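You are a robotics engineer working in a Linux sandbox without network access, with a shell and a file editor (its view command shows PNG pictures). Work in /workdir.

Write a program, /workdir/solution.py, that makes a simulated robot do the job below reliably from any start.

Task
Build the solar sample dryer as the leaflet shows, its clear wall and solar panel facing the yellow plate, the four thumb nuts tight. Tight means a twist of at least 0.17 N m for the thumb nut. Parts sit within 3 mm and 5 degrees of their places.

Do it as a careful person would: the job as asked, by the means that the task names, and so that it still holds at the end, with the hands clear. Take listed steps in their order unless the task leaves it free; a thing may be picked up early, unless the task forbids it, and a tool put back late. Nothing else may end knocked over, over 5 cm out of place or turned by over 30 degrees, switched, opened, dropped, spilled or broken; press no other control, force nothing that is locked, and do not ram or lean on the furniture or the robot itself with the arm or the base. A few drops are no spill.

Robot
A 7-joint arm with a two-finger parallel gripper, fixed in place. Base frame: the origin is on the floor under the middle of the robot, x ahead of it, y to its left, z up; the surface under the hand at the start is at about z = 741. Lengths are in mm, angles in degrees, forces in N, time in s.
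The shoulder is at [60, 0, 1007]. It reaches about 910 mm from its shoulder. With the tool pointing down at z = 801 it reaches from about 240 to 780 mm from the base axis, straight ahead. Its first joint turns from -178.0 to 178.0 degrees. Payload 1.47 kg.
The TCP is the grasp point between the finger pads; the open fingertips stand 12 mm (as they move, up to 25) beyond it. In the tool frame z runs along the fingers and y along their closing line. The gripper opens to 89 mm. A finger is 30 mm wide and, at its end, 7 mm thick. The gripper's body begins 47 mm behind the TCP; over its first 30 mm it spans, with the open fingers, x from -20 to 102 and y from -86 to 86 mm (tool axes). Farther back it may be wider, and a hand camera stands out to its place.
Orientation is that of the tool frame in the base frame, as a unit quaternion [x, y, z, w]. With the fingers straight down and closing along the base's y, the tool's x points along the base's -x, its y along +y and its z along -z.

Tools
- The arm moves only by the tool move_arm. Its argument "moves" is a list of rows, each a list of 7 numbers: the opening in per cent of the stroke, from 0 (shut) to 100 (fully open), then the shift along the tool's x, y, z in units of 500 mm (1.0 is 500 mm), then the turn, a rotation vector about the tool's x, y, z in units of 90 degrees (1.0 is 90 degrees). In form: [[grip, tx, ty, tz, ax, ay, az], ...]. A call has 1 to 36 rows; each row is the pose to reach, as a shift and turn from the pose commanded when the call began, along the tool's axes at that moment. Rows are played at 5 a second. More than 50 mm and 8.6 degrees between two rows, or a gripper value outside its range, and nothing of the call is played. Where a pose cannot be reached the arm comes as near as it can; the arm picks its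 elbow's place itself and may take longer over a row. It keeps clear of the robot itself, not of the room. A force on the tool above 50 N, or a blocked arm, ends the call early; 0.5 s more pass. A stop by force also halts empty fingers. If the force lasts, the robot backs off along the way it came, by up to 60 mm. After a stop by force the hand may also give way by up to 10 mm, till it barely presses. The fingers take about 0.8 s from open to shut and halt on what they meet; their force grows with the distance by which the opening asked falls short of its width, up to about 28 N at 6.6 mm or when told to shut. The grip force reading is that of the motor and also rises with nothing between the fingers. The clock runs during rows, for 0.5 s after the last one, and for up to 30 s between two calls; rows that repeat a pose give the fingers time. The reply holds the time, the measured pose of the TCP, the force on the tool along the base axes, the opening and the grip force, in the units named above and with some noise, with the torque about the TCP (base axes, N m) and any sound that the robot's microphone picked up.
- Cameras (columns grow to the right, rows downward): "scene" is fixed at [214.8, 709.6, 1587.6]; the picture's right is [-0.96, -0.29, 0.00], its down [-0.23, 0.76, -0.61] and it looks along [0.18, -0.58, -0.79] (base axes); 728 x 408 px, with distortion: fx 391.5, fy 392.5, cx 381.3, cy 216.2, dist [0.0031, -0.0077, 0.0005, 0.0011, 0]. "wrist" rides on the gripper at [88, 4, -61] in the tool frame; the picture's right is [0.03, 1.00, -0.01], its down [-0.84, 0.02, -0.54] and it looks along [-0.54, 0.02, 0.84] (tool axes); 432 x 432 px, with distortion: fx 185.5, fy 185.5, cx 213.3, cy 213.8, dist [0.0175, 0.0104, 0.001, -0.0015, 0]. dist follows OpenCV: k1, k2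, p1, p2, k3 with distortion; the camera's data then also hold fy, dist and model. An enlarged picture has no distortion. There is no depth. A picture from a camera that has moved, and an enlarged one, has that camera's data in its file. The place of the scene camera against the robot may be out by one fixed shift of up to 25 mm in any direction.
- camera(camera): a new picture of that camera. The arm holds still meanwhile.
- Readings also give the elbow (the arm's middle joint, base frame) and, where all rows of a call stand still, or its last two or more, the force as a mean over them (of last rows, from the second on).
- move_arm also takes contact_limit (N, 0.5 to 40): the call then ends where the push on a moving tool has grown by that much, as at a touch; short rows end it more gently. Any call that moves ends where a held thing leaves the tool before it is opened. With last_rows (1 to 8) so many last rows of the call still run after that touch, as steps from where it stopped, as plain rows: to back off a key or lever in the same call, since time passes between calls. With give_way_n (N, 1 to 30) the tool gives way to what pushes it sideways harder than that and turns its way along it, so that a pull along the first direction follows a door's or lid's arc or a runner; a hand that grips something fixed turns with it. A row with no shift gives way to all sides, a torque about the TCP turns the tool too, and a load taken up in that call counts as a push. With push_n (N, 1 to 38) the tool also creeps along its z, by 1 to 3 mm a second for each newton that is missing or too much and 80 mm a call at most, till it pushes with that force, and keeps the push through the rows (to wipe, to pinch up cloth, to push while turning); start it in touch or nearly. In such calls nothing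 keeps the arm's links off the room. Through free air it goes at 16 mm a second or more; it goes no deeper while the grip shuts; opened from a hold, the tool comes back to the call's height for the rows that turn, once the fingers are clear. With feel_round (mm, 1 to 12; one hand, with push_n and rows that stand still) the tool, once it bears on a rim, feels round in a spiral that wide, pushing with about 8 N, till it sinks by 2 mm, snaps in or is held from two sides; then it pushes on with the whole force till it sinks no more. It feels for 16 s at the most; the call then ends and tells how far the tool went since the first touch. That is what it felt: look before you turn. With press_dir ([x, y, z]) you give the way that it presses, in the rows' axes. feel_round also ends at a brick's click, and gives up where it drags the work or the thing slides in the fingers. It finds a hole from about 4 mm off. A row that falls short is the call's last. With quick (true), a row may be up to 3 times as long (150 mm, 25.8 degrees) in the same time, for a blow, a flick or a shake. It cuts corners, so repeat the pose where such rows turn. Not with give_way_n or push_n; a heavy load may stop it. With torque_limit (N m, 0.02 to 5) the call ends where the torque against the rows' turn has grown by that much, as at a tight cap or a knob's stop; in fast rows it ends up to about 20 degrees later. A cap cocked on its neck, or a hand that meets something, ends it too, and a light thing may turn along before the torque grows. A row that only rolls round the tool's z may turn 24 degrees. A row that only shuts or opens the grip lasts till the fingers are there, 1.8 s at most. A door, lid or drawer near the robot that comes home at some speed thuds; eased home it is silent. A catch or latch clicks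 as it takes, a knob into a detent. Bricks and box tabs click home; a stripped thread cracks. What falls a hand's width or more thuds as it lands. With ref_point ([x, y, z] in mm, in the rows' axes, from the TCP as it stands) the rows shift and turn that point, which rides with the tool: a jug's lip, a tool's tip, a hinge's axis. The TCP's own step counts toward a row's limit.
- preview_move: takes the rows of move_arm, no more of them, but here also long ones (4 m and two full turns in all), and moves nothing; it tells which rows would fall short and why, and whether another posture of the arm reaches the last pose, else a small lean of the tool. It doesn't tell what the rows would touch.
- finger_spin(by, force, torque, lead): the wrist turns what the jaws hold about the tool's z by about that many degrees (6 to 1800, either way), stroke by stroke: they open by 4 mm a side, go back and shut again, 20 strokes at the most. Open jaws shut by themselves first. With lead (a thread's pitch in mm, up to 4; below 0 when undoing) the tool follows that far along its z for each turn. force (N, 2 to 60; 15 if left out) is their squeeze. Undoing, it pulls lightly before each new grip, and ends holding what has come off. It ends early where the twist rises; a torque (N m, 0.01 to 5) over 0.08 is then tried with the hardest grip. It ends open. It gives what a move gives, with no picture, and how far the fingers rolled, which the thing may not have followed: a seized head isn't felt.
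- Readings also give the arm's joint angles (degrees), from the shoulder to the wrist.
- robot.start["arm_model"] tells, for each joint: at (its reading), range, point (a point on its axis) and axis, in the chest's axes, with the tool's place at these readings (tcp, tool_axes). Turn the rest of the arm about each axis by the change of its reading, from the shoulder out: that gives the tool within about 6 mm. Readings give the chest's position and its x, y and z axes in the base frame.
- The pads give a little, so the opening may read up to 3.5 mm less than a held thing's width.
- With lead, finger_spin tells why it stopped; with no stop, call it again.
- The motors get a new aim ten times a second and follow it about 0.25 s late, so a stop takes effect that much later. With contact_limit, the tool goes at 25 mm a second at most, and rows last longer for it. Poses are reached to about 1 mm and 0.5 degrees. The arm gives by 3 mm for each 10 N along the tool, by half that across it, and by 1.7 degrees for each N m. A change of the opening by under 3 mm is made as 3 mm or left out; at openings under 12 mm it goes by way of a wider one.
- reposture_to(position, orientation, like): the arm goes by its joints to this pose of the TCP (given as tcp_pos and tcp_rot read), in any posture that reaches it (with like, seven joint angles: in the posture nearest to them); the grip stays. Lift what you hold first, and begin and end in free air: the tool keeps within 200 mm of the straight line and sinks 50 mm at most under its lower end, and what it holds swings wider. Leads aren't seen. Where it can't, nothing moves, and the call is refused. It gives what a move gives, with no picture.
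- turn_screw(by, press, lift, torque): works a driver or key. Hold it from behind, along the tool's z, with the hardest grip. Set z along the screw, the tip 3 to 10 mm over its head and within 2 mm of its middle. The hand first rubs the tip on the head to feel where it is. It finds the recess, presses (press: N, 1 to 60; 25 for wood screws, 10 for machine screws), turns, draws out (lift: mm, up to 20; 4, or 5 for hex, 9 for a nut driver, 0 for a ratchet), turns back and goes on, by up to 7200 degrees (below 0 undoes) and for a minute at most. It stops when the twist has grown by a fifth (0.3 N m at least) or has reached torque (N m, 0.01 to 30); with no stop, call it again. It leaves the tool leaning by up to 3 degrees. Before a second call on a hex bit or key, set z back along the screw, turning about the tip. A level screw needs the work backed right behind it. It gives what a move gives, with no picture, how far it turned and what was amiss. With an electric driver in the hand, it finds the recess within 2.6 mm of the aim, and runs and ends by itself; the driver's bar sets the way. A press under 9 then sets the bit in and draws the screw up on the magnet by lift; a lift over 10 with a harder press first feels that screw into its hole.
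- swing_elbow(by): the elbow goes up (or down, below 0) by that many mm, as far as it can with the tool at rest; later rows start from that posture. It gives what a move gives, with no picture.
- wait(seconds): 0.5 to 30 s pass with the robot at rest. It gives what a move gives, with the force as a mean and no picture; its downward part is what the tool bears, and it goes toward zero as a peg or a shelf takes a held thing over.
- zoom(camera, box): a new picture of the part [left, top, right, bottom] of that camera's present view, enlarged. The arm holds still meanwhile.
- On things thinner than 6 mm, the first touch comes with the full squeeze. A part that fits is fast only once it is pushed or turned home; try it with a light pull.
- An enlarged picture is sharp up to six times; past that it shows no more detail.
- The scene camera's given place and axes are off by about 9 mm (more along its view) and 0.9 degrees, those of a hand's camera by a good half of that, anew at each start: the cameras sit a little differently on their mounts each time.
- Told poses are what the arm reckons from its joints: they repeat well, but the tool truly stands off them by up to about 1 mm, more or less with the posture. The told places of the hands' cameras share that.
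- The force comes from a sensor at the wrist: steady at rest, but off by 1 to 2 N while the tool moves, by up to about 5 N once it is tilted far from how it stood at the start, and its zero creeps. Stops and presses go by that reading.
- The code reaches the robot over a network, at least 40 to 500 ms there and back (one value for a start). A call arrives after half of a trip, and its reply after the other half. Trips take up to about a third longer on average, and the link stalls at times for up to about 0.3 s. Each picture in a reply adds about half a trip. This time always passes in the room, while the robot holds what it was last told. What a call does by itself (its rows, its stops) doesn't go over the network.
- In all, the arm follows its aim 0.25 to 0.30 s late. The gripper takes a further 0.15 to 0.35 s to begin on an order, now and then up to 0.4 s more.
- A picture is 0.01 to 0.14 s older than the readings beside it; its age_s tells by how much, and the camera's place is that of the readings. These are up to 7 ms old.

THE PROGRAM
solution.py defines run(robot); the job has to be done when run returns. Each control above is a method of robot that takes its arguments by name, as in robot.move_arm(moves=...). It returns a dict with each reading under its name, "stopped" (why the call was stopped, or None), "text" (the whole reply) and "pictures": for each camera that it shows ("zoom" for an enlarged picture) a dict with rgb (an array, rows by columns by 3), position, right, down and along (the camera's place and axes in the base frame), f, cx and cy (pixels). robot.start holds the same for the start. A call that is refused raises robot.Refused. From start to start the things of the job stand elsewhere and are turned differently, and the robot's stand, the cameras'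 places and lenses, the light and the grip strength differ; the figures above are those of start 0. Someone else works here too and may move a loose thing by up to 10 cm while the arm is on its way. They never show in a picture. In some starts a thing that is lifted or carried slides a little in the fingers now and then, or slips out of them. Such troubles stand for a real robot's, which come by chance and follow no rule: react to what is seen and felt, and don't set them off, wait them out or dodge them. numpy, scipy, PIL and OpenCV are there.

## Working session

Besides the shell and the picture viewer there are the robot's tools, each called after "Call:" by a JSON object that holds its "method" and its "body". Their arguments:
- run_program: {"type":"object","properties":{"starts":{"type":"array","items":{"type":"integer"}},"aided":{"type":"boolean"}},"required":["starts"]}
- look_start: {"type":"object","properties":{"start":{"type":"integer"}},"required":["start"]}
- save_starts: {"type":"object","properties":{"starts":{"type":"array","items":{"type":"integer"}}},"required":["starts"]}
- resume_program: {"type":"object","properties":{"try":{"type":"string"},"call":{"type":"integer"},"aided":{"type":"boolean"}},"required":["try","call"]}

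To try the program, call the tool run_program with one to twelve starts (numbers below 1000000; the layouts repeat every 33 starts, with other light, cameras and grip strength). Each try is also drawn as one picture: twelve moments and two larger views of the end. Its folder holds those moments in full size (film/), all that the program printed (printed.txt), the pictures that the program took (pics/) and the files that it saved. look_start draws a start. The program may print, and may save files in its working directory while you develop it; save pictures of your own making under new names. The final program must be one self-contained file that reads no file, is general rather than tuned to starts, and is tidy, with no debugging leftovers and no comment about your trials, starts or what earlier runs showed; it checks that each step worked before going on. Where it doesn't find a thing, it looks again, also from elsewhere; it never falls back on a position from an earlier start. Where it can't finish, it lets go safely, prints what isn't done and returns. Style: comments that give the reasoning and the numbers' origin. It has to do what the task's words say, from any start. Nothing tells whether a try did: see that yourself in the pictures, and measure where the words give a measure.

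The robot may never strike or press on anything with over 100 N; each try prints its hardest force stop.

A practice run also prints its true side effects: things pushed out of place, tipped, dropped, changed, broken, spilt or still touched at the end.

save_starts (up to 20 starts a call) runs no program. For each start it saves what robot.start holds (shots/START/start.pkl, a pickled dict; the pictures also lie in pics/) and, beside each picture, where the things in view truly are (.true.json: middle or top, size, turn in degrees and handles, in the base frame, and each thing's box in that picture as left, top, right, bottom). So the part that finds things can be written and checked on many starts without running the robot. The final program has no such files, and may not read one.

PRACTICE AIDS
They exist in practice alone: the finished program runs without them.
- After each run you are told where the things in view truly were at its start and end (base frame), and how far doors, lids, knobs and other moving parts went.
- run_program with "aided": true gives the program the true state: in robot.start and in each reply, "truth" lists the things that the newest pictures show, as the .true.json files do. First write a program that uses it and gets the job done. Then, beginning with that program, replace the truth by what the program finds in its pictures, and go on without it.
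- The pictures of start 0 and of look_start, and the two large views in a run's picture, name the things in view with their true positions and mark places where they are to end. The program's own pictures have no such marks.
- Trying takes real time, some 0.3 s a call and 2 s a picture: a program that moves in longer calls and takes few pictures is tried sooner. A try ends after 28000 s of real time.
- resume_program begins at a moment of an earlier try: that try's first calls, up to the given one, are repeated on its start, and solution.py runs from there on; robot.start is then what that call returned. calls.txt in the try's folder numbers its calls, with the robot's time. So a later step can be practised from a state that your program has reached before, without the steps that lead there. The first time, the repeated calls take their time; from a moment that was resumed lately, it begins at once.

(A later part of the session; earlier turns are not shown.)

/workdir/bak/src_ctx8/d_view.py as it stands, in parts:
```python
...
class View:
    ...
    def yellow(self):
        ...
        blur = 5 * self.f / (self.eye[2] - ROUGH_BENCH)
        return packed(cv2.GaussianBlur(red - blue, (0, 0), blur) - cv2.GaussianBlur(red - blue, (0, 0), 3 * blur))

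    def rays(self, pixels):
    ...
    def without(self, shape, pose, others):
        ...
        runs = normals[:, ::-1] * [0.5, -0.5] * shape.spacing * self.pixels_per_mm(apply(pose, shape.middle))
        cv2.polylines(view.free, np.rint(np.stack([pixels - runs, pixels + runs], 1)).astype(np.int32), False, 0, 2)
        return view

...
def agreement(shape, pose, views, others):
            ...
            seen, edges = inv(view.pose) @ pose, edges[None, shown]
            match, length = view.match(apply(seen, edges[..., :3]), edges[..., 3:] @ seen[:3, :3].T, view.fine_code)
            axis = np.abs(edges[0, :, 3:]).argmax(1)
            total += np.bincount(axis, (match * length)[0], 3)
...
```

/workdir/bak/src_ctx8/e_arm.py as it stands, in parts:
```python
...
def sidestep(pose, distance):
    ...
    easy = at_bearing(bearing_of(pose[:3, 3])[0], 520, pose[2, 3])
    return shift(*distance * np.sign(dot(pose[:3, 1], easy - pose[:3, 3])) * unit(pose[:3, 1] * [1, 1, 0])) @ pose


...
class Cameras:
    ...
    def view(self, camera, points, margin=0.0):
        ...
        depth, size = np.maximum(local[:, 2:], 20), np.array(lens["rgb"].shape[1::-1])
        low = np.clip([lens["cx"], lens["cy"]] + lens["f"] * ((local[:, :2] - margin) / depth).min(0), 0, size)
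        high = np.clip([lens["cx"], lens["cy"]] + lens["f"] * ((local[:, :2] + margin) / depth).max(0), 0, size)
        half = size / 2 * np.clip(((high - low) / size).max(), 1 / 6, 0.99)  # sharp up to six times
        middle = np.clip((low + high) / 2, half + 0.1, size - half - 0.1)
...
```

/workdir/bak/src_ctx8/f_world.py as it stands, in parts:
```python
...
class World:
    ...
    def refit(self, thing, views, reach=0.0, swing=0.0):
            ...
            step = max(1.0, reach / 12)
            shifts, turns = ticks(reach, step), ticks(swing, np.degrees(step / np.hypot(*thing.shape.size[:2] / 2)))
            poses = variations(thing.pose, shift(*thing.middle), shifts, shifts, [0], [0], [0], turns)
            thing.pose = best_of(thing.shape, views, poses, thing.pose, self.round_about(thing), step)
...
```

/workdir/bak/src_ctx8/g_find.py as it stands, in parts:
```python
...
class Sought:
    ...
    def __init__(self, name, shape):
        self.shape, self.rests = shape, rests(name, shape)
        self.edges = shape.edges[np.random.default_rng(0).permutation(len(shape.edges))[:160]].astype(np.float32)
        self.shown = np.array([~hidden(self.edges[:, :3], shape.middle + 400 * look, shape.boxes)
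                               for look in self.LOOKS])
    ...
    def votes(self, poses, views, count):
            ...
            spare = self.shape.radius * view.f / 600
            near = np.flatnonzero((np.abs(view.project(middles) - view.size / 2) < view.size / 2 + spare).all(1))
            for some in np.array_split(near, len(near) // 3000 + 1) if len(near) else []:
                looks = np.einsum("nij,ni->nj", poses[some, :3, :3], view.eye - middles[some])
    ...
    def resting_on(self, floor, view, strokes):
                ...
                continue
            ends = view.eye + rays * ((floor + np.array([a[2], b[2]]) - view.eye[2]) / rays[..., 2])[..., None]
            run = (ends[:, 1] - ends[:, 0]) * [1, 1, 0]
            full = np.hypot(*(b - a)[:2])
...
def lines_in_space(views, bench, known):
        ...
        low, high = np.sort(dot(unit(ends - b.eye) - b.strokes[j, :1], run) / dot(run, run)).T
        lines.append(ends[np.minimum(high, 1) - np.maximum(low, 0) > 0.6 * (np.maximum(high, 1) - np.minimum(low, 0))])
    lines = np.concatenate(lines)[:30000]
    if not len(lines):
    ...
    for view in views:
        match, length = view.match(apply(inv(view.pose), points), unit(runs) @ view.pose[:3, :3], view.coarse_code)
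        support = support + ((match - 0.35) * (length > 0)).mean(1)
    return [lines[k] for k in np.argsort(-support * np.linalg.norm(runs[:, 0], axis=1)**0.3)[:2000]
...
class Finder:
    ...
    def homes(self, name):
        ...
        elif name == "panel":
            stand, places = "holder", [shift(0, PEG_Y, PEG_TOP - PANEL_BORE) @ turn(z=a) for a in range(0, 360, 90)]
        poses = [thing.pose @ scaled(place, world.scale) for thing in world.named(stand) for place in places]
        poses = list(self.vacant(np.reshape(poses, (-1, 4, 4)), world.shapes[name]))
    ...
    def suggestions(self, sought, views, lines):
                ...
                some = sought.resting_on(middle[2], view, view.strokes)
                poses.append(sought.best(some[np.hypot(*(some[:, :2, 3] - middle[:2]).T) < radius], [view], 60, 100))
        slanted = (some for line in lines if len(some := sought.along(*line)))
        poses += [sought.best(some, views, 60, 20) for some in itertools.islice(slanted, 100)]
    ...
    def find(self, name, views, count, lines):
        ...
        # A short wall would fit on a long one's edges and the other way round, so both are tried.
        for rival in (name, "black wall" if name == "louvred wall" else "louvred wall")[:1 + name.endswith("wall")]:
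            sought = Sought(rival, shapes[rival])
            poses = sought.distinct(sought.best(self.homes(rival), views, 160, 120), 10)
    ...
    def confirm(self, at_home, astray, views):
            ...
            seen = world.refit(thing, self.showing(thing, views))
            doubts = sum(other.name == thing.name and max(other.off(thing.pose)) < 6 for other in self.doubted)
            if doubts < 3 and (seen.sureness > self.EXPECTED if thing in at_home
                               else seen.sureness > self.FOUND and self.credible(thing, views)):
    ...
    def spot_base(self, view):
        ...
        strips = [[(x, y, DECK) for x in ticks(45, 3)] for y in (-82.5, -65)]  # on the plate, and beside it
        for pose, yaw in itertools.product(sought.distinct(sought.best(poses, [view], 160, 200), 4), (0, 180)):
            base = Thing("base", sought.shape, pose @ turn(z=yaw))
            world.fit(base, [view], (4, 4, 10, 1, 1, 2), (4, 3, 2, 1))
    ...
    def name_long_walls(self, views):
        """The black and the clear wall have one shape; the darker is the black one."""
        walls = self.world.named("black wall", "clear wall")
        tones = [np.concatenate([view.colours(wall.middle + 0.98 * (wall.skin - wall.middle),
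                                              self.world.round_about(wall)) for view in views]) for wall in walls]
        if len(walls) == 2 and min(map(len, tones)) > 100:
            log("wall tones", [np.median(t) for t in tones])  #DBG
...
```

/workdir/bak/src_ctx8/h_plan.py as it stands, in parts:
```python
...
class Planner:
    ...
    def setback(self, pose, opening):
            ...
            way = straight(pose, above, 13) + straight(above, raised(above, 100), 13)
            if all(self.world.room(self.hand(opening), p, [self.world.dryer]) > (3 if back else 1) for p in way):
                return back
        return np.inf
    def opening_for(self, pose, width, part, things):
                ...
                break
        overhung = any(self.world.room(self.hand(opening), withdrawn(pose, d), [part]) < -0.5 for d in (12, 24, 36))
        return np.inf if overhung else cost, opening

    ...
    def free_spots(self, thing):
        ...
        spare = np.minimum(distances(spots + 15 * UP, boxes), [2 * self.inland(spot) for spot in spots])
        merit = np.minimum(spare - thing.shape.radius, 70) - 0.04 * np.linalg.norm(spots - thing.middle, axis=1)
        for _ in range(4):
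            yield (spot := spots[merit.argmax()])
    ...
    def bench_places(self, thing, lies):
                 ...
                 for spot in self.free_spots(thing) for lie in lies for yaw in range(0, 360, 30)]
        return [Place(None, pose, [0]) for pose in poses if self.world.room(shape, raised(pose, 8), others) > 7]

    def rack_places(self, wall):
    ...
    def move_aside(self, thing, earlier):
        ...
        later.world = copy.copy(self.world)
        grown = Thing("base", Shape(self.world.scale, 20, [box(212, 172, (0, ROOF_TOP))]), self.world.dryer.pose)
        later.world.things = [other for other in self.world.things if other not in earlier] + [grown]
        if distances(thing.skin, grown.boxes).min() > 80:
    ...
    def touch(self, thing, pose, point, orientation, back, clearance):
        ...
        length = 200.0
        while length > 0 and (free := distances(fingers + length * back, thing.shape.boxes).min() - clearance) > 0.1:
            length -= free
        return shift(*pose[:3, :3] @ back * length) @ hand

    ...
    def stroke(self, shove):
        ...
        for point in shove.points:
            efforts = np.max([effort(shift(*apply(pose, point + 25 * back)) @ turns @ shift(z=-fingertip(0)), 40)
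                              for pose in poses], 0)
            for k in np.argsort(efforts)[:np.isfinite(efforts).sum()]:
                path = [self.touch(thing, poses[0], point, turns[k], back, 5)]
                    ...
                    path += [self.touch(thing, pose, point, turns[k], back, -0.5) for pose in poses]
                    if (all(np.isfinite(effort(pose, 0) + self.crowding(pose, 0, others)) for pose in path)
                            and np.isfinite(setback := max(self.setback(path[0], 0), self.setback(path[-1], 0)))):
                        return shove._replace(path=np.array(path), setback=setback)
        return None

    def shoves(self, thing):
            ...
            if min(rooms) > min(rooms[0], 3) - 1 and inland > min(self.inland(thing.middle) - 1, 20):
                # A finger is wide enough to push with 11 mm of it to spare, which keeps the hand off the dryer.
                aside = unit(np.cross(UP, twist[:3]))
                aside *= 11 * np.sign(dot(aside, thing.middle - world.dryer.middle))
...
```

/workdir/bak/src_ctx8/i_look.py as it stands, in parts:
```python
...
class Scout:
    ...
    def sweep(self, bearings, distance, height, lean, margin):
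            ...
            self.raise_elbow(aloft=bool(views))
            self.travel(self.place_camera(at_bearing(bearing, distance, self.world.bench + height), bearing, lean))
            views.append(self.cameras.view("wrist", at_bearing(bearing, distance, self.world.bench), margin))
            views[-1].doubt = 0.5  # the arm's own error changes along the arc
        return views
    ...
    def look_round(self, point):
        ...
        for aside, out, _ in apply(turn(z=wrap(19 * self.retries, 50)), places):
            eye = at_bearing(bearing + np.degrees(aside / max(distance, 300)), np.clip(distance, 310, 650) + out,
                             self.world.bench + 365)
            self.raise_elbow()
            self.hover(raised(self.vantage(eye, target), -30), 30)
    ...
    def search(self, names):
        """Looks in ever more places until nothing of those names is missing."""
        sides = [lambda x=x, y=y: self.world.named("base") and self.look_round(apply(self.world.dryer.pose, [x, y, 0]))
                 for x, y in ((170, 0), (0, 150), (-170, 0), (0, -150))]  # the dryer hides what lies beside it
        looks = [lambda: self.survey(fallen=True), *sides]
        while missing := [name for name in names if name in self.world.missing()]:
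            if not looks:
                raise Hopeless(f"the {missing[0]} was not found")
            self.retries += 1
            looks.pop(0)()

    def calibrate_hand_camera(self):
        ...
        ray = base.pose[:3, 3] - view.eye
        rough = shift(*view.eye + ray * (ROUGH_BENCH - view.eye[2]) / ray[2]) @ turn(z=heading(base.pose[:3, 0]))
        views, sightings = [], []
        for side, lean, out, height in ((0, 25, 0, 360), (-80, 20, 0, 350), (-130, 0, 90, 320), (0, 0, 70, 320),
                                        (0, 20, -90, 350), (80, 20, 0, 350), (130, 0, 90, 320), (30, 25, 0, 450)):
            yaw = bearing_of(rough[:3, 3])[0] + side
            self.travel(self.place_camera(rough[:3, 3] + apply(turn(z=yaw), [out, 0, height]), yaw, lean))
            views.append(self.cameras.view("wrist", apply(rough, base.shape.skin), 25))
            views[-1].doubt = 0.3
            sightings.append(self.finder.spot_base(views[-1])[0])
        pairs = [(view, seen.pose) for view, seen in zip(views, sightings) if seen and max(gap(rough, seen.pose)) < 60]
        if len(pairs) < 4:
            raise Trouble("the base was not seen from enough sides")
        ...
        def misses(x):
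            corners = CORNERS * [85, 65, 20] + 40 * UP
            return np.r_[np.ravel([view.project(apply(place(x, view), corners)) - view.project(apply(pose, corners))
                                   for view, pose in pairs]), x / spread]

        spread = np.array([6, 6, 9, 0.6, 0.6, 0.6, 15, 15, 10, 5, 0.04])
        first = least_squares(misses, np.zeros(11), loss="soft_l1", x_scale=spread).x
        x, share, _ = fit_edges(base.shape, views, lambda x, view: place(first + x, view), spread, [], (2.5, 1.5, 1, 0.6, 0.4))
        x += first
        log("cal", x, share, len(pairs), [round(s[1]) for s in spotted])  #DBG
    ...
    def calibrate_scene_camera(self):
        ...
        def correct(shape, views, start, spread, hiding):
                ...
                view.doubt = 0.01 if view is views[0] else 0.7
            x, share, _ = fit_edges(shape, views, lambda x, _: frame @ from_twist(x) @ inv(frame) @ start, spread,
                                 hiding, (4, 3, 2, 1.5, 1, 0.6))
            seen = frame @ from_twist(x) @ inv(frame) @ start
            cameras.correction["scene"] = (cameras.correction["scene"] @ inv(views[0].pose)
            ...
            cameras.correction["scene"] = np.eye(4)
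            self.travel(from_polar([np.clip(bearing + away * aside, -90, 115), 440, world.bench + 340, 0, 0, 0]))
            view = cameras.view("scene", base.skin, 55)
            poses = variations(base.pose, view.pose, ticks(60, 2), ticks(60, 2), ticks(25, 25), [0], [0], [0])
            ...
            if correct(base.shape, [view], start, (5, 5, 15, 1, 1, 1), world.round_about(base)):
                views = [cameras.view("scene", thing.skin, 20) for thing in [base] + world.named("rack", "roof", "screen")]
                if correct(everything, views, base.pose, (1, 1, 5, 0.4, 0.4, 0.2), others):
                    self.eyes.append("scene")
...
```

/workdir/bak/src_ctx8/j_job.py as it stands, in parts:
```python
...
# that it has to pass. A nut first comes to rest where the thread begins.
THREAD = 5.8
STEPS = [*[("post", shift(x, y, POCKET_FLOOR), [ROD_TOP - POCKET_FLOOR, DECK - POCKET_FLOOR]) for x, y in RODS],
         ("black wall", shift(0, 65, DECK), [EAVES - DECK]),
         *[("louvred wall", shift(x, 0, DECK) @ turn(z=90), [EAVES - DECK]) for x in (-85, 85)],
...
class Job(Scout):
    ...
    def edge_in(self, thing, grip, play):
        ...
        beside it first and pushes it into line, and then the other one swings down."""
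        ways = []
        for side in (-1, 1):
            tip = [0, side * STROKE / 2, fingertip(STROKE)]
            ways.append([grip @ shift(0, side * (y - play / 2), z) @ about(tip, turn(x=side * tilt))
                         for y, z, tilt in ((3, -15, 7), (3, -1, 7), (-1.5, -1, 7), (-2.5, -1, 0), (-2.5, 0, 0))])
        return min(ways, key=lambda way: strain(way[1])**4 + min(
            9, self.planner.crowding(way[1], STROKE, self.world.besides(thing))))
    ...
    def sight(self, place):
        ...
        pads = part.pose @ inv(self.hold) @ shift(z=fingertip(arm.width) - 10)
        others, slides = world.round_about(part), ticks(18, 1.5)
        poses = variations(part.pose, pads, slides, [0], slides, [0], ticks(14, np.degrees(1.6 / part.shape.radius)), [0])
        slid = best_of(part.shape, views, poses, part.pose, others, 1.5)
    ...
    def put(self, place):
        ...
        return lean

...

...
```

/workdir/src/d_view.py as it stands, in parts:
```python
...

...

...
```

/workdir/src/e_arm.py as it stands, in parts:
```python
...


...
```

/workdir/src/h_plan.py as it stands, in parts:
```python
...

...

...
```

```bash
cd /workdir && cat tools/ed.py && diff -rq src bak/src_ctx8; PYTHONPATH=tools python - <<'EOF'
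from ed import *
f('src/d_view.py')
rep('''        return packed(cv2.GaussianBlur(red - blue, (0, 0), blur) - cv2.GaussianBlur(red - blue, (0, 0), 3 * blur))
''','''        patch, surroundings = (cv2.GaussianBlur(red - blue, (0, 0), k * blur) for k in (1, 3))
        return packed(patch - surroundings)
''')
rep('''        cv2.polylines(view.free, np.rint(np.stack([pixels - runs, pixels + runs], 1)).astype(np.int32), False, 0, 2)
''','''        dashes = np.rint(np.stack([pixels - runs, pixels + runs], 1)).astype(np.int32)
        cv2.polylines(view.free, dashes, False, 0, 2)
''')
rep('''            match, length = view.match(apply(seen, edges[..., :3]), edges[..., 3:] @ seen[:3, :3].T, view.fine_code)
''','''            points, directions = apply(seen, edges[..., :3]), edges[..., 3:] @ seen[:3, :3].T
            match, length = view.match(points, directions, view.fine_code)
''')
f('src/e_arm.py')
rep('''    return shift(*distance * np.sign(dot(pose[:3, 1], easy - pose[:3, 3])) * unit(pose[:3, 1] * [1, 1, 0])) @ pose
''','''    side = np.sign(dot(pose[:3, 1], easy - pose[:3, 3]))
    return shift(*side * distance * unit(pose[:3, 1] * [1, 1, 0])) @ pose
''')
rep('''        low = np.clip([lens["cx"], lens["cy"]] + lens["f"] * ((local[:, :2] - margin) / depth).min(0), 0, size)
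        high = np.clip([lens["cx"], lens["cy"]] + lens["f"] * ((local[:, :2] + margin) / depth).max(0), 0, size)
''','''        centre = np.array([lens["cx"], lens["cy"]])
        low = np.clip(centre + lens["f"] * ((local[:, :2] - margin) / depth).min(0), 0, size)
        high = np.clip(centre + lens["f"] * ((local[:, :2] + margin) / depth).max(0), 0, size)
''')
f('src/f_world.py')
rep('''            shifts, turns = ticks(reach, step), ticks(swing, np.degrees(step / np.hypot(*thing.shape.size[:2] / 2)))
''','''            shifts = ticks(reach, step)
            turns = ticks(swing, np.degrees(step / np.hypot(*thing.shape.size[:2] / 2)))
''')
f('src/g_find.py')
rep('''        self.edges = shape.edges[np.random.default_rng(0).permutation(len(shape.edges))[:160]].astype(np.float32)
''','''        shuffled = shape.edges[np.random.default_rng(0).permutation(len(shape.edges))]
        self.edges = shuffled[:160].astype(np.float32)
''')
rep('''            near = np.flatnonzero((np.abs(view.project(middles) - view.size / 2) < view.size / 2 + spare).all(1))
''','''            beyond = np.abs(view.project(middles) - view.size / 2) - view.size / 2
            near = np.flatnonzero((beyond < spare).all(1))
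''')
rep('''            ends = view.eye + rays * ((floor + np.array([a[2], b[2]]) - view.eye[2]) / rays[..., 2])[..., None]
''','''            depths = (floor + np.array([a[2], b[2]]) - view.eye[2]) / rays[..., 2]
            ends = view.eye + rays * depths[..., None]
''')
rep('''        lines.append(ends[np.minimum(high, 1) - np.maximum(low, 0) > 0.6 * (np.maximum(high, 1) - np.minimum(low, 0))])
''','''        shared, spanned = np.minimum(high, 1) - np.maximum(low, 0), np.maximum(high, 1) - np.minimum(low, 0)
        lines.append(ends[shared > 0.6 * spanned])
''')
rep('''        match, length = view.match(apply(inv(view.pose), points), unit(runs) @ view.pose[:3, :3], view.coarse_code)
''','''        seen, directions = apply(inv(view.pose), points), unit(runs) @ view.pose[:3, :3]
        match, length = view.match(seen, directions, view.coarse_code)
''')
rep('''            stand, places = "holder", [shift(0, PEG_Y, PEG_TOP - PANEL_BORE) @ turn(z=a) for a in range(0, 360, 90)]
''','''            stand, places = "holder", [shift(0, PEG_Y, PEG_TOP - PANEL_BORE) @ turn(z=yaw)
                                       for yaw in range(0, 360, 90)]
''')
rep('''                poses.append(sought.best(some[np.hypot(*(some[:, :2, 3] - middle[:2]).T) < radius], [view], 60, 100))
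''','''                some = some[np.hypot(*(some[:, :2, 3] - middle[:2]).T) < radius]
                poses.append(sought.best(some, [view], 60, 100))
''')
rep('''        for rival in (name, "black wall" if name == "louvred wall" else "louvred wall")[:1 + name.endswith("wall")]:
''','''        rivals = ["black wall" if name == "louvred wall" else "louvred wall"] if name.endswith("wall") else []
        for rival in [name] + rivals:
''')
rep('''            doubts = sum(other.name == thing.name and max(other.off(thing.pose)) < 6 for other in self.doubted)
''','''            doubts = sum(max(old.off(thing.pose)) < 6 for old in self.doubted if old.name == thing.name)
''')
rep('''        for pose, yaw in itertools.product(sought.distinct(sought.best(poses, [view], 160, 200), 4), (0, 180)):
''','''        poses = sought.distinct(sought.best(poses, [view], 160, 200), 4)
        for pose, yaw in itertools.product(poses, (0, 180)):
''')
rep('''        walls = self.world.named("black wall", "clear wall")
        tones = [np.concatenate([view.colours(wall.middle + 0.98 * (wall.skin - wall.middle),
                                              self.world.round_about(wall)) for view in views]) for wall in walls]
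''','''        walls, tones = self.world.named("black wall", "clear wall"), []
        for wall in walls:
            points, others = wall.middle + 0.98 * (wall.skin - wall.middle), self.world.round_about(wall)
            tones.append(np.concatenate([view.colours(points, others) for view in views]))
''')
f('src/h_plan.py')
rep('''        for back in (0, 25, 50, 75):
''','''        hand, dryer = self.hand(opening), self.world.dryer
        for back in (0, 25, 50, 75):
''')
rep('''            if all(self.world.room(self.hand(opening), p, [self.world.dryer]) > (3 if back else 1) for p in way):
''','''            if all(self.world.room(hand, p, [dryer]) > (3 if back else 1) for p in way):
''')
rep('''        overhung = any(self.world.room(self.hand(opening), withdrawn(pose, d), [part]) < -0.5 for d in (12, 24, 36))
''','''        overhung = any(self.world.room(self.hand(opening), withdrawn(pose, distance), [part]) < -0.5
                       for distance in (12, 24, 36))
''')
rep('''        merit = np.minimum(spare - thing.shape.radius, 70) - 0.04 * np.linalg.norm(spots - thing.middle, axis=1)
''','''        away = np.linalg.norm(spots - thing.middle, axis=1)
        merit = np.minimum(spare - thing.shape.radius, 70) - 0.04 * away
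''')
rep('''        return [Place(None, pose, [0]) for pose in poses if self.world.room(shape, raised(pose, 8), others) > 7]
''','''        return [Place(None, p, [0]) for p in poses if self.world.room(shape, raised(p, 8), others) > 7]
''')
rep('''        grown = Thing("base", Shape(self.world.scale, 20, [box(212, 172, (0, ROOF_TOP))]), self.world.dryer.pose)
''','''        block = Shape(self.world.scale, 20, [box(212, 172, (0, ROOF_TOP))])
        grown = Thing("base", block, self.world.dryer.pose)
''')
rep('''        while length > 0 and (free := distances(fingers + length * back, thing.shape.boxes).min() - clearance) > 0.1:
            length -= free
''','''        while length > 0:
            free = distances(fingers + length * back, thing.shape.boxes).min() - clearance
            if free <= 0.1:
                break
            length -= free
''')
rep('''            efforts = np.max([effort(shift(*apply(pose, point + 25 * back)) @ turns @ shift(z=-fingertip(0)), 40)
                              for pose in poses], 0)
''','''            tips = [apply(pose, point + 25 * back) for pose in poses]
            efforts = np.max([effort(shift(*tip) @ turns @ shift(z=-fingertip(0)), 40) for tip in tips], 0)
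''')
rep('''                    if (all(np.isfinite(effort(pose, 0) + self.crowding(pose, 0, others)) for pose in path)
                            and np.isfinite(setback := max(self.setback(path[0], 0), self.setback(path[-1], 0)))):
                        return shove._replace(path=np.array(path), setback=setback)
''','''                    if all(np.isfinite(effort(pose, 0) + self.crowding(pose, 0, others)) for pose in path):
                        setback = max(self.setback(path[0], 0), self.setback(path[-1], 0))
                        if np.isfinite(setback):
                            return shove._replace(path=np.array(path), setback=setback)
''')
rep('''                # A finger is wide enough to push with 11 mm of it to spare, which keeps the hand off the dryer.
''','''                # A finger is wide enough to push 11 mm off its middle, which keeps the hand off the dryer.
''')
f('src/i_look.py')
rep('''            self.travel(self.place_camera(at_bearing(bearing, distance, self.world.bench + height), bearing, lean))
            views.append(self.cameras.view("wrist", at_bearing(bearing, distance, self.world.bench), margin))
''','''            spot = at_bearing(bearing, distance, self.world.bench)
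            self.travel(self.place_camera(spot + height * UP, bearing, lean))
            views.append(self.cameras.view("wrist", spot, margin))
''')
rep('''            eye = at_bearing(bearing + np.degrees(aside / max(distance, 300)), np.clip(distance, 310, 650) + out,
                             self.world.bench + 365)
''','''            eye = at_bearing(bearing + np.degrees(aside / max(distance, 300)),
                             np.clip(distance, 310, 650) + out, self.world.bench + 365)
''')
rep('''        sides = [lambda x=x, y=y: self.world.named("base") and self.look_round(apply(self.world.dryer.pose, [x, y, 0]))
                 for x, y in ((170, 0), (0, 150), (-170, 0), (0, -150))]  # the dryer hides what lies beside it
        looks = [lambda: self.survey(fallen=True), *sides]
        while missing := [name for name in names if name in self.world.missing()]:
            if not looks:
                raise Hopeless(f"the {missing[0]} was not found")
            self.retries += 1
            looks.pop(0)()
''','''        # First everywhere, then at each side of the dryer, which hides what lies beside it.
        sides = [None, (170, 0, 0), (0, 150, 0), (-170, 0, 0), (0, -150, 0)]
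        while missing := [name for name in names if name in self.world.missing()]:
            if not sides:
                raise Hopeless(f"the {missing[0]} was not found")
            self.retries += 1
            if (side := sides.pop(0)) is None:
                self.survey(fallen=True)
            elif self.world.named("base"):
                self.look_round(apply(self.world.dryer.pose, side))
''')
rep('''        rough = shift(*view.eye + ray * (ROUGH_BENCH - view.eye[2]) / ray[2]) @ turn(z=heading(base.pose[:3, 0]))
        views, sightings = [], []
        for side, lean, out, height in ((0, 25, 0, 360), (-80, 20, 0, 350), (-130, 0, 90, 320), (0, 0, 70, 320),
                                        (0, 20, -90, 350), (80, 20, 0, 350), (130, 0, 90, 320), (30, 25, 0, 450)):
''','''        foot = view.eye + ray * (ROUGH_BENCH - view.eye[2]) / ray[2]
        rough, views, sightings = shift(*foot) @ turn(z=heading(base.pose[:3, 0])), [], []
        for side, lean, out, height in ((0, 25, 0, 360), (-80, 20, 0, 350), (-130, 0, 90, 320),
                                        (0, 0, 70, 320), (0, 20, -90, 350), (80, 20, 0, 350),
                                        (130, 0, 90, 320), (30, 25, 0, 450)):
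''')
rep('''            yaw = bearing_of(rough[:3, 3])[0] + side
            self.travel(self.place_camera(rough[:3, 3] + apply(turn(z=yaw), [out, 0, height]), yaw, lean))
''','''            yaw = bearing_of(foot)[0] + side
            self.travel(self.place_camera(foot + apply(turn(z=yaw), [out, 0, height]), yaw, lean))
''')
rep('''        pairs = [(view, seen.pose) for view, seen in zip(views, sightings) if seen and max(gap(rough, seen.pose)) < 60]
''','''        pairs = [(view, seen.pose) for view, seen in zip(views, sightings)
                 if seen and max(gap(rough, seen.pose)) < 60]
''')
rep('''            return np.r_[np.ravel([view.project(apply(place(x, view), corners)) - view.project(apply(pose, corners))
                                   for view, pose in pairs]), x / spread]
''','''            errors = [view.project(apply(place(x, view), corners)) - view.project(apply(pose, corners))
                      for view, pose in pairs]
            return np.r_[np.ravel(errors), x / spread]
''')
rep('''        x, share, _ = fit_edges(base.shape, views, lambda x, view: place(first + x, view), spread, [], (2.5, 1.5, 1, 0.6, 0.4))
''','''        x, share, _ = fit_edges(base.shape, views, lambda x, view: place(first + x, view), spread, [],
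                                (2.5, 1.5, 1, 0.6, 0.4))
''')
rep('''            x, share, _ = fit_edges(shape, views, lambda x, _: frame @ from_twist(x) @ inv(frame) @ start, spread,
                                 hiding, (4, 3, 2, 1.5, 1, 0.6))
''','''            x, share, _ = fit_edges(shape, views, lambda x, _: frame @ from_twist(x) @ inv(frame) @ start,
                                    spread, hiding, (4, 3, 2, 1.5, 1, 0.6))
''')
rep('''            self.travel(from_polar([np.clip(bearing + away * aside, -90, 115), 440, world.bench + 340, 0, 0, 0]))
''','''            parked = np.clip(bearing + away * aside, -90, 115)
            self.travel(from_polar([parked, 440, world.bench + 340, 0, 0, 0]))
''')
rep('''                views = [cameras.view("scene", thing.skin, 20) for thing in [base] + world.named("rack", "roof", "screen")]
''','''                views = [cameras.view("scene", thing.skin, 20)
                         for thing in [base] + world.named("rack", "roof", "screen")]
''')
rep('''                                 world.round_about(dryer), (2.5, 1.5, 1, 0.6))
''','''                                    world.round_about(dryer), (2.5, 1.5, 1, 0.6))
''')
f('src/j_job.py')
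rep('''STEPS = [*[("post", shift(x, y, POCKET_FLOOR), [ROD_TOP - POCKET_FLOOR, DECK - POCKET_FLOOR]) for x, y in RODS],
''','''STEPS = [*[("post", shift(x, y, POCKET_FLOOR), [ROD_TOP - POCKET_FLOOR, DECK - POCKET_FLOOR])
           for x, y in RODS],
''')
rep('''        ways = []
        for side in (-1, 1):
''','''        ways, stages = [], ((3, -15, 7), (3, -1, 7), (-1.5, -1, 7), (-2.5, -1, 0), (-2.5, 0, 0))
        for side in (-1, 1):
''')
rep('''                         for y, z, tilt in ((3, -15, 7), (3, -1, 7), (-1.5, -1, 7), (-2.5, -1, 0), (-2.5, 0, 0))])
''','''                         for y, z, tilt in stages])
''')
rep('''        others, slides = world.round_about(part), ticks(18, 1.5)
        poses = variations(part.pose, pads, slides, [0], slides, [0], ticks(14, np.degrees(1.6 / part.shape.radius)), [0])
''','''        slides, swings = ticks(18, 1.5), ticks(14, np.degrees(1.6 / part.shape.radius))
        poses = variations(part.pose, pads, slides, [0], slides, [0], swings, [0])
        others = world.round_about(part)
''')
rep('''                             (0.7, 0.7, 0.1, 1.5, 1.5, 1.5), self.held.boxes, (2, 1.2, 0.8, 0.5))
''','''                                (0.7, 0.7, 0.1, 1.5, 1.5, 1.5), self.held.boxes, (2, 1.2, 0.8, 0.5))
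''')
rep('''            aimed = place._replace(pose=shift(*self.pin_offset(place, self.sight(place)) + retry) @ place.pose)
''','''            offset = self.pin_offset(place, self.sight(place)) + retry
            aimed = place._replace(pose=shift(*offset) @ place.pose)
''')
rep('''        match, part.pose = likelier(part.shape, views, self.planner.where(seat), part.pose, shift(*part.middle),
                                    (0.7, 0.7, 0.5, 1, 1, 1.5), self.world.round_about(part))
''','''        seated, others = self.planner.where(seat), self.world.round_about(part)
        match, part.pose = likelier(part.shape, views, seated, part.pose, shift(*part.middle),
                                    (0.7, 0.7, 0.5, 1, 1, 1.5), others)
''')
rep('''        lean, grasp = next((option for option in options if effort(shift(*pose[:3, 3]) @ option[1].tool, 10) < 0.8),
                           options[-1])
        self.arm.opening = grasp.width + 15
        self.hover(shift(*pose[:3, 3]) @ grasp.tool, 20)
        self.reach_round(shift(*pose[:3, 3]) @ grasp.tool)
''','''        nut = shift(*pose[:3, 3])
        lean, grasp = next(((lean, g) for lean, g in options if effort(nut @ g.tool, 10) < 0.8), options[-1])
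        self.arm.opening = grasp.width + 15
        self.hover(nut @ grasp.tool, 20)
        self.reach_round(nut @ grasp.tool)
''')
rep('''            stroke = [about(axis, shift(z=(a - angles[0]) / 360) @ turn(z=a)) @ middle for a in angles]  # pitch 1 mm
''','''            stroke = [about(axis, shift(z=PITCH * (a - angles[0]) / 360) @ turn(z=a)) @ middle
                      for a in angles]
''')
rep('''            middle = raised(middle, (angles[-1] - angles[0]) / 360)
''','''            middle = raised(middle, PITCH * (angles[-1] - angles[0]) / 360)
''')
rep('torque=TIGHT, lead=1))','torque=TIGHT, lead=PITCH))')
rep('THREAD = 5.8\n','THREAD, PITCH = 5.8, 1\n')
rep('''                    self.persist(lambda: self.tighten(world.dryer.pose @ scaled(shift(x, y, ROOF_TOP), world.scale)), "base")
''','''                    nut = scaled(shift(x, y, ROOF_TOP), world.scale)
                    self.persist(lambda: self.tighten(world.dryer.pose @ nut), "base")
''')
EOF
python tools/build.py final; awk 'length>110 {print FNR": "$0}' solution.py; diff -r src bak/src_ctx8 | grep -c '^[<>]'
```

```text
"""from ed import *; f('src/x.py'); rep(a,b); cut(a,b,new) replaces from a up to (not including) b. Saves at once."""
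_p=None
def f(p):
    global _p;_p=p
def rep(a,b):
    t=open(_p).read();assert t.count(a)>=1,('missing',a);assert t.count(a)==1,('twice',a);open(_p,'w').write(t.replace(a,b))
def cut(a,b,new):
    t=open(_p).read();i=t.index(a);j=t.index(b,i+1) if b else len(t);open(_p,'w').write(t[:i]+new+t[j:])
2349 lines
187
```

```bash
cd /workdir && tail -62 src/j_job.py
```

```text
        self.move(straight(self.arm.aim, eased(self.arm.aim, self.arm.aim[2, 3] + 100), 20))
        self.suspect = apply(shove.poses[-1], part.shape.middle)

    def persist(self, action, *needed):
        """Repeats an action until it is done, taking stock after each trouble."""
        last = "it took too many moves"
        for _ in range(20):
            checkpoint(self)  #DBG
            try:
                if self.suspect is not None and self.planner:
                    point, self.suspect = self.suspect, None
                    self.look_round(point)
                self.search(needed)
                self.raise_elbow()
                if action() is not False:
                    return
            except (Trouble, self.robot.Refused) as trouble:
                troubled(trouble)  #DBG
                last, self.suspect = str(trouble), getattr(trouble, "where", None)
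                self.retries += 1
                self.put_back()
                while self.way_out:
                    self.arm.line(self.way_out.pop(), 9)
                self.arm.line(eased(self.arm.aim, self.world.bench + 200), 20)
        raise Hopeless(last)

    def build(self):
        world = self.world
        self.persist(self.calibrate_hand_camera)
        self.persist(self.survey)
        self.planner = Planner(world, self.cameras)
        self.persist(self.calibrate_scene_camera, "base")
        self.persist(self.make_room, "base")
        self.follow_leaflet()

    def follow_leaflet(self):
        world = self.world
        while self.to_do:
            name, pose, rims = self.to_do[0]
            log("STEP", name)  #DBG
            seat = Place("base", scaled(pose, world.scale), [rim * world.scale for rim in rims])
            self.persist(lambda: self.fit_part(name, seat), name, "base")
            if name == "nut" and not world.wanted["nut"]:
                for x, y in RODS:  # tightening one nut may have eased another
                    nut = scaled(shift(x, y, ROOF_TOP), world.scale)
                    self.persist(lambda: self.tighten(world.dryer.pose @ nut), "base")
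            self.to_do.pop(0)
            self.planner.tried.clear()
        self.hover(self.arm.aim, 80)


def run(robot):
    robot = Recorder(robot)  #DBG
    job = Job(robot)
    resume(job)  #DBG
    try:
        job.build()
        print("The dryer is built and its four nuts are tight.")
    except (Hopeless, Trouble, robot.Refused) as reason:
        left = ", ".join(name for name, _, _ in job.to_do) or "clearing the hand"
        print(f"Stopped, as {reason}. Not done: {left}.")
    print(" " * 3000)  #DBG
```

```bash
cd /workdir && PYTHONPATH=tools python - <<'EOF'
from ed import *
f('src/j_job.py')
rep('''                self.put_back()
                while self.way_out:
                    self.arm.line(self.way_out.pop(), 9)
                self.arm.line(eased(self.arm.aim, self.world.bench + 200), 20)
        raise Hopeless(last)
''','''                self.retreat()
        raise Hopeless(last)
''')
rep('''    def persist(self, action, *needed):
''','''    def retreat(self):
        """Empties the hand and takes it clear of the work."""
        self.put_back()
        while self.way_out:
            self.arm.line(self.way_out.pop(), 9)
        self.arm.line(eased(self.arm.aim, self.world.bench + 200), 20)

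    def persist(self, action, *needed):
''')
rep('''        print(f"Stopped, as {reason}. Not done: {left}.")
''','''        print(f"Stopped, as {reason}. Not done: {left}.")
        with suppress(robot.Refused):
            job.retreat()
''')
EOF
python tools/build.py; sed -n 1,12p dev/t_steps.py; sed -n 1,12p dev/t_survey.py; (timeout 500 python dev/t_survey.py runs/028_start99 runs/028_start115 2>&1 | tail -8 | cut -c1-220) ; (timeout 300 python dev/t_steps.py runs/028_start115 2>&1 | tail -8 | cut -c1-220)
```

```text
2472 lines
"""t_steps.py dirs: plans the first move at each step's first checkpoint"""
__name__='x'
exec(open('dev/x_plan.py').read())
L=[]
def log(*a):L.append(a)
for d in sys.argv[1:]:
    C=pickle.load(open(d+'/checkpoints.pkl','rb'));out=[];t0=time.time()
    for k in range(18):
        S=[s for s in C if s['done']==k and s['ground'] is not None and s['suspect'] is None]
        if not S:continue
        s=S[0];w=world_from(s);P,n,seat=planner_of(s,w)
        m=next((m for t in w.named(n) if (m:=P.next_move(t,seat))),None)
"""t_survey.py dirs..: re-runs the first survey of those tries and compares with the truth."""
exec(open('dev/off.py').read())
def log(*a):pass
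for d in sys.argv[1:]:
    s,w,F,V=load(d+'/k01_survey.pkl');truth=pickle.load(open(d+'/checkpoints.pkl','rb'))[0]['truth'];t0=time.time();F.take_stock(V)
    un=[(u['name'],round(x)) for u in truth if (x:=min([np.linalg.norm(t.middle-u['centre']) for t in w.named(NAMES.get(u['name'],u['name']))],default=99))>4.5]
    print(d[5:],'%.0fs'%(time.time()-t0),'missing',w.missing(),'off',un,[(t.name,round(angle_between(t.pose[:3,2],UP))) for t in w.things if abs(t.pose[2,2])<.99],flush=True)
028_start99 61s missing [] off [] []
028_start115 53s missing [] off [] [('panel', 67)]
028_start115 35s pos:C0.0 pos:C0.0 pos:C0.0 pos:C0.4 bla:C1.1 lou:C0.2 lou:C0.2 scr:C1.1 scr:C0.6 cle:C0.6 roo:C0.1 nut:C0.8 nut:C0.8 nut:C0.6 nut:C0.6 fan:C2.1 mas:C0.0 pan:C11.0
```

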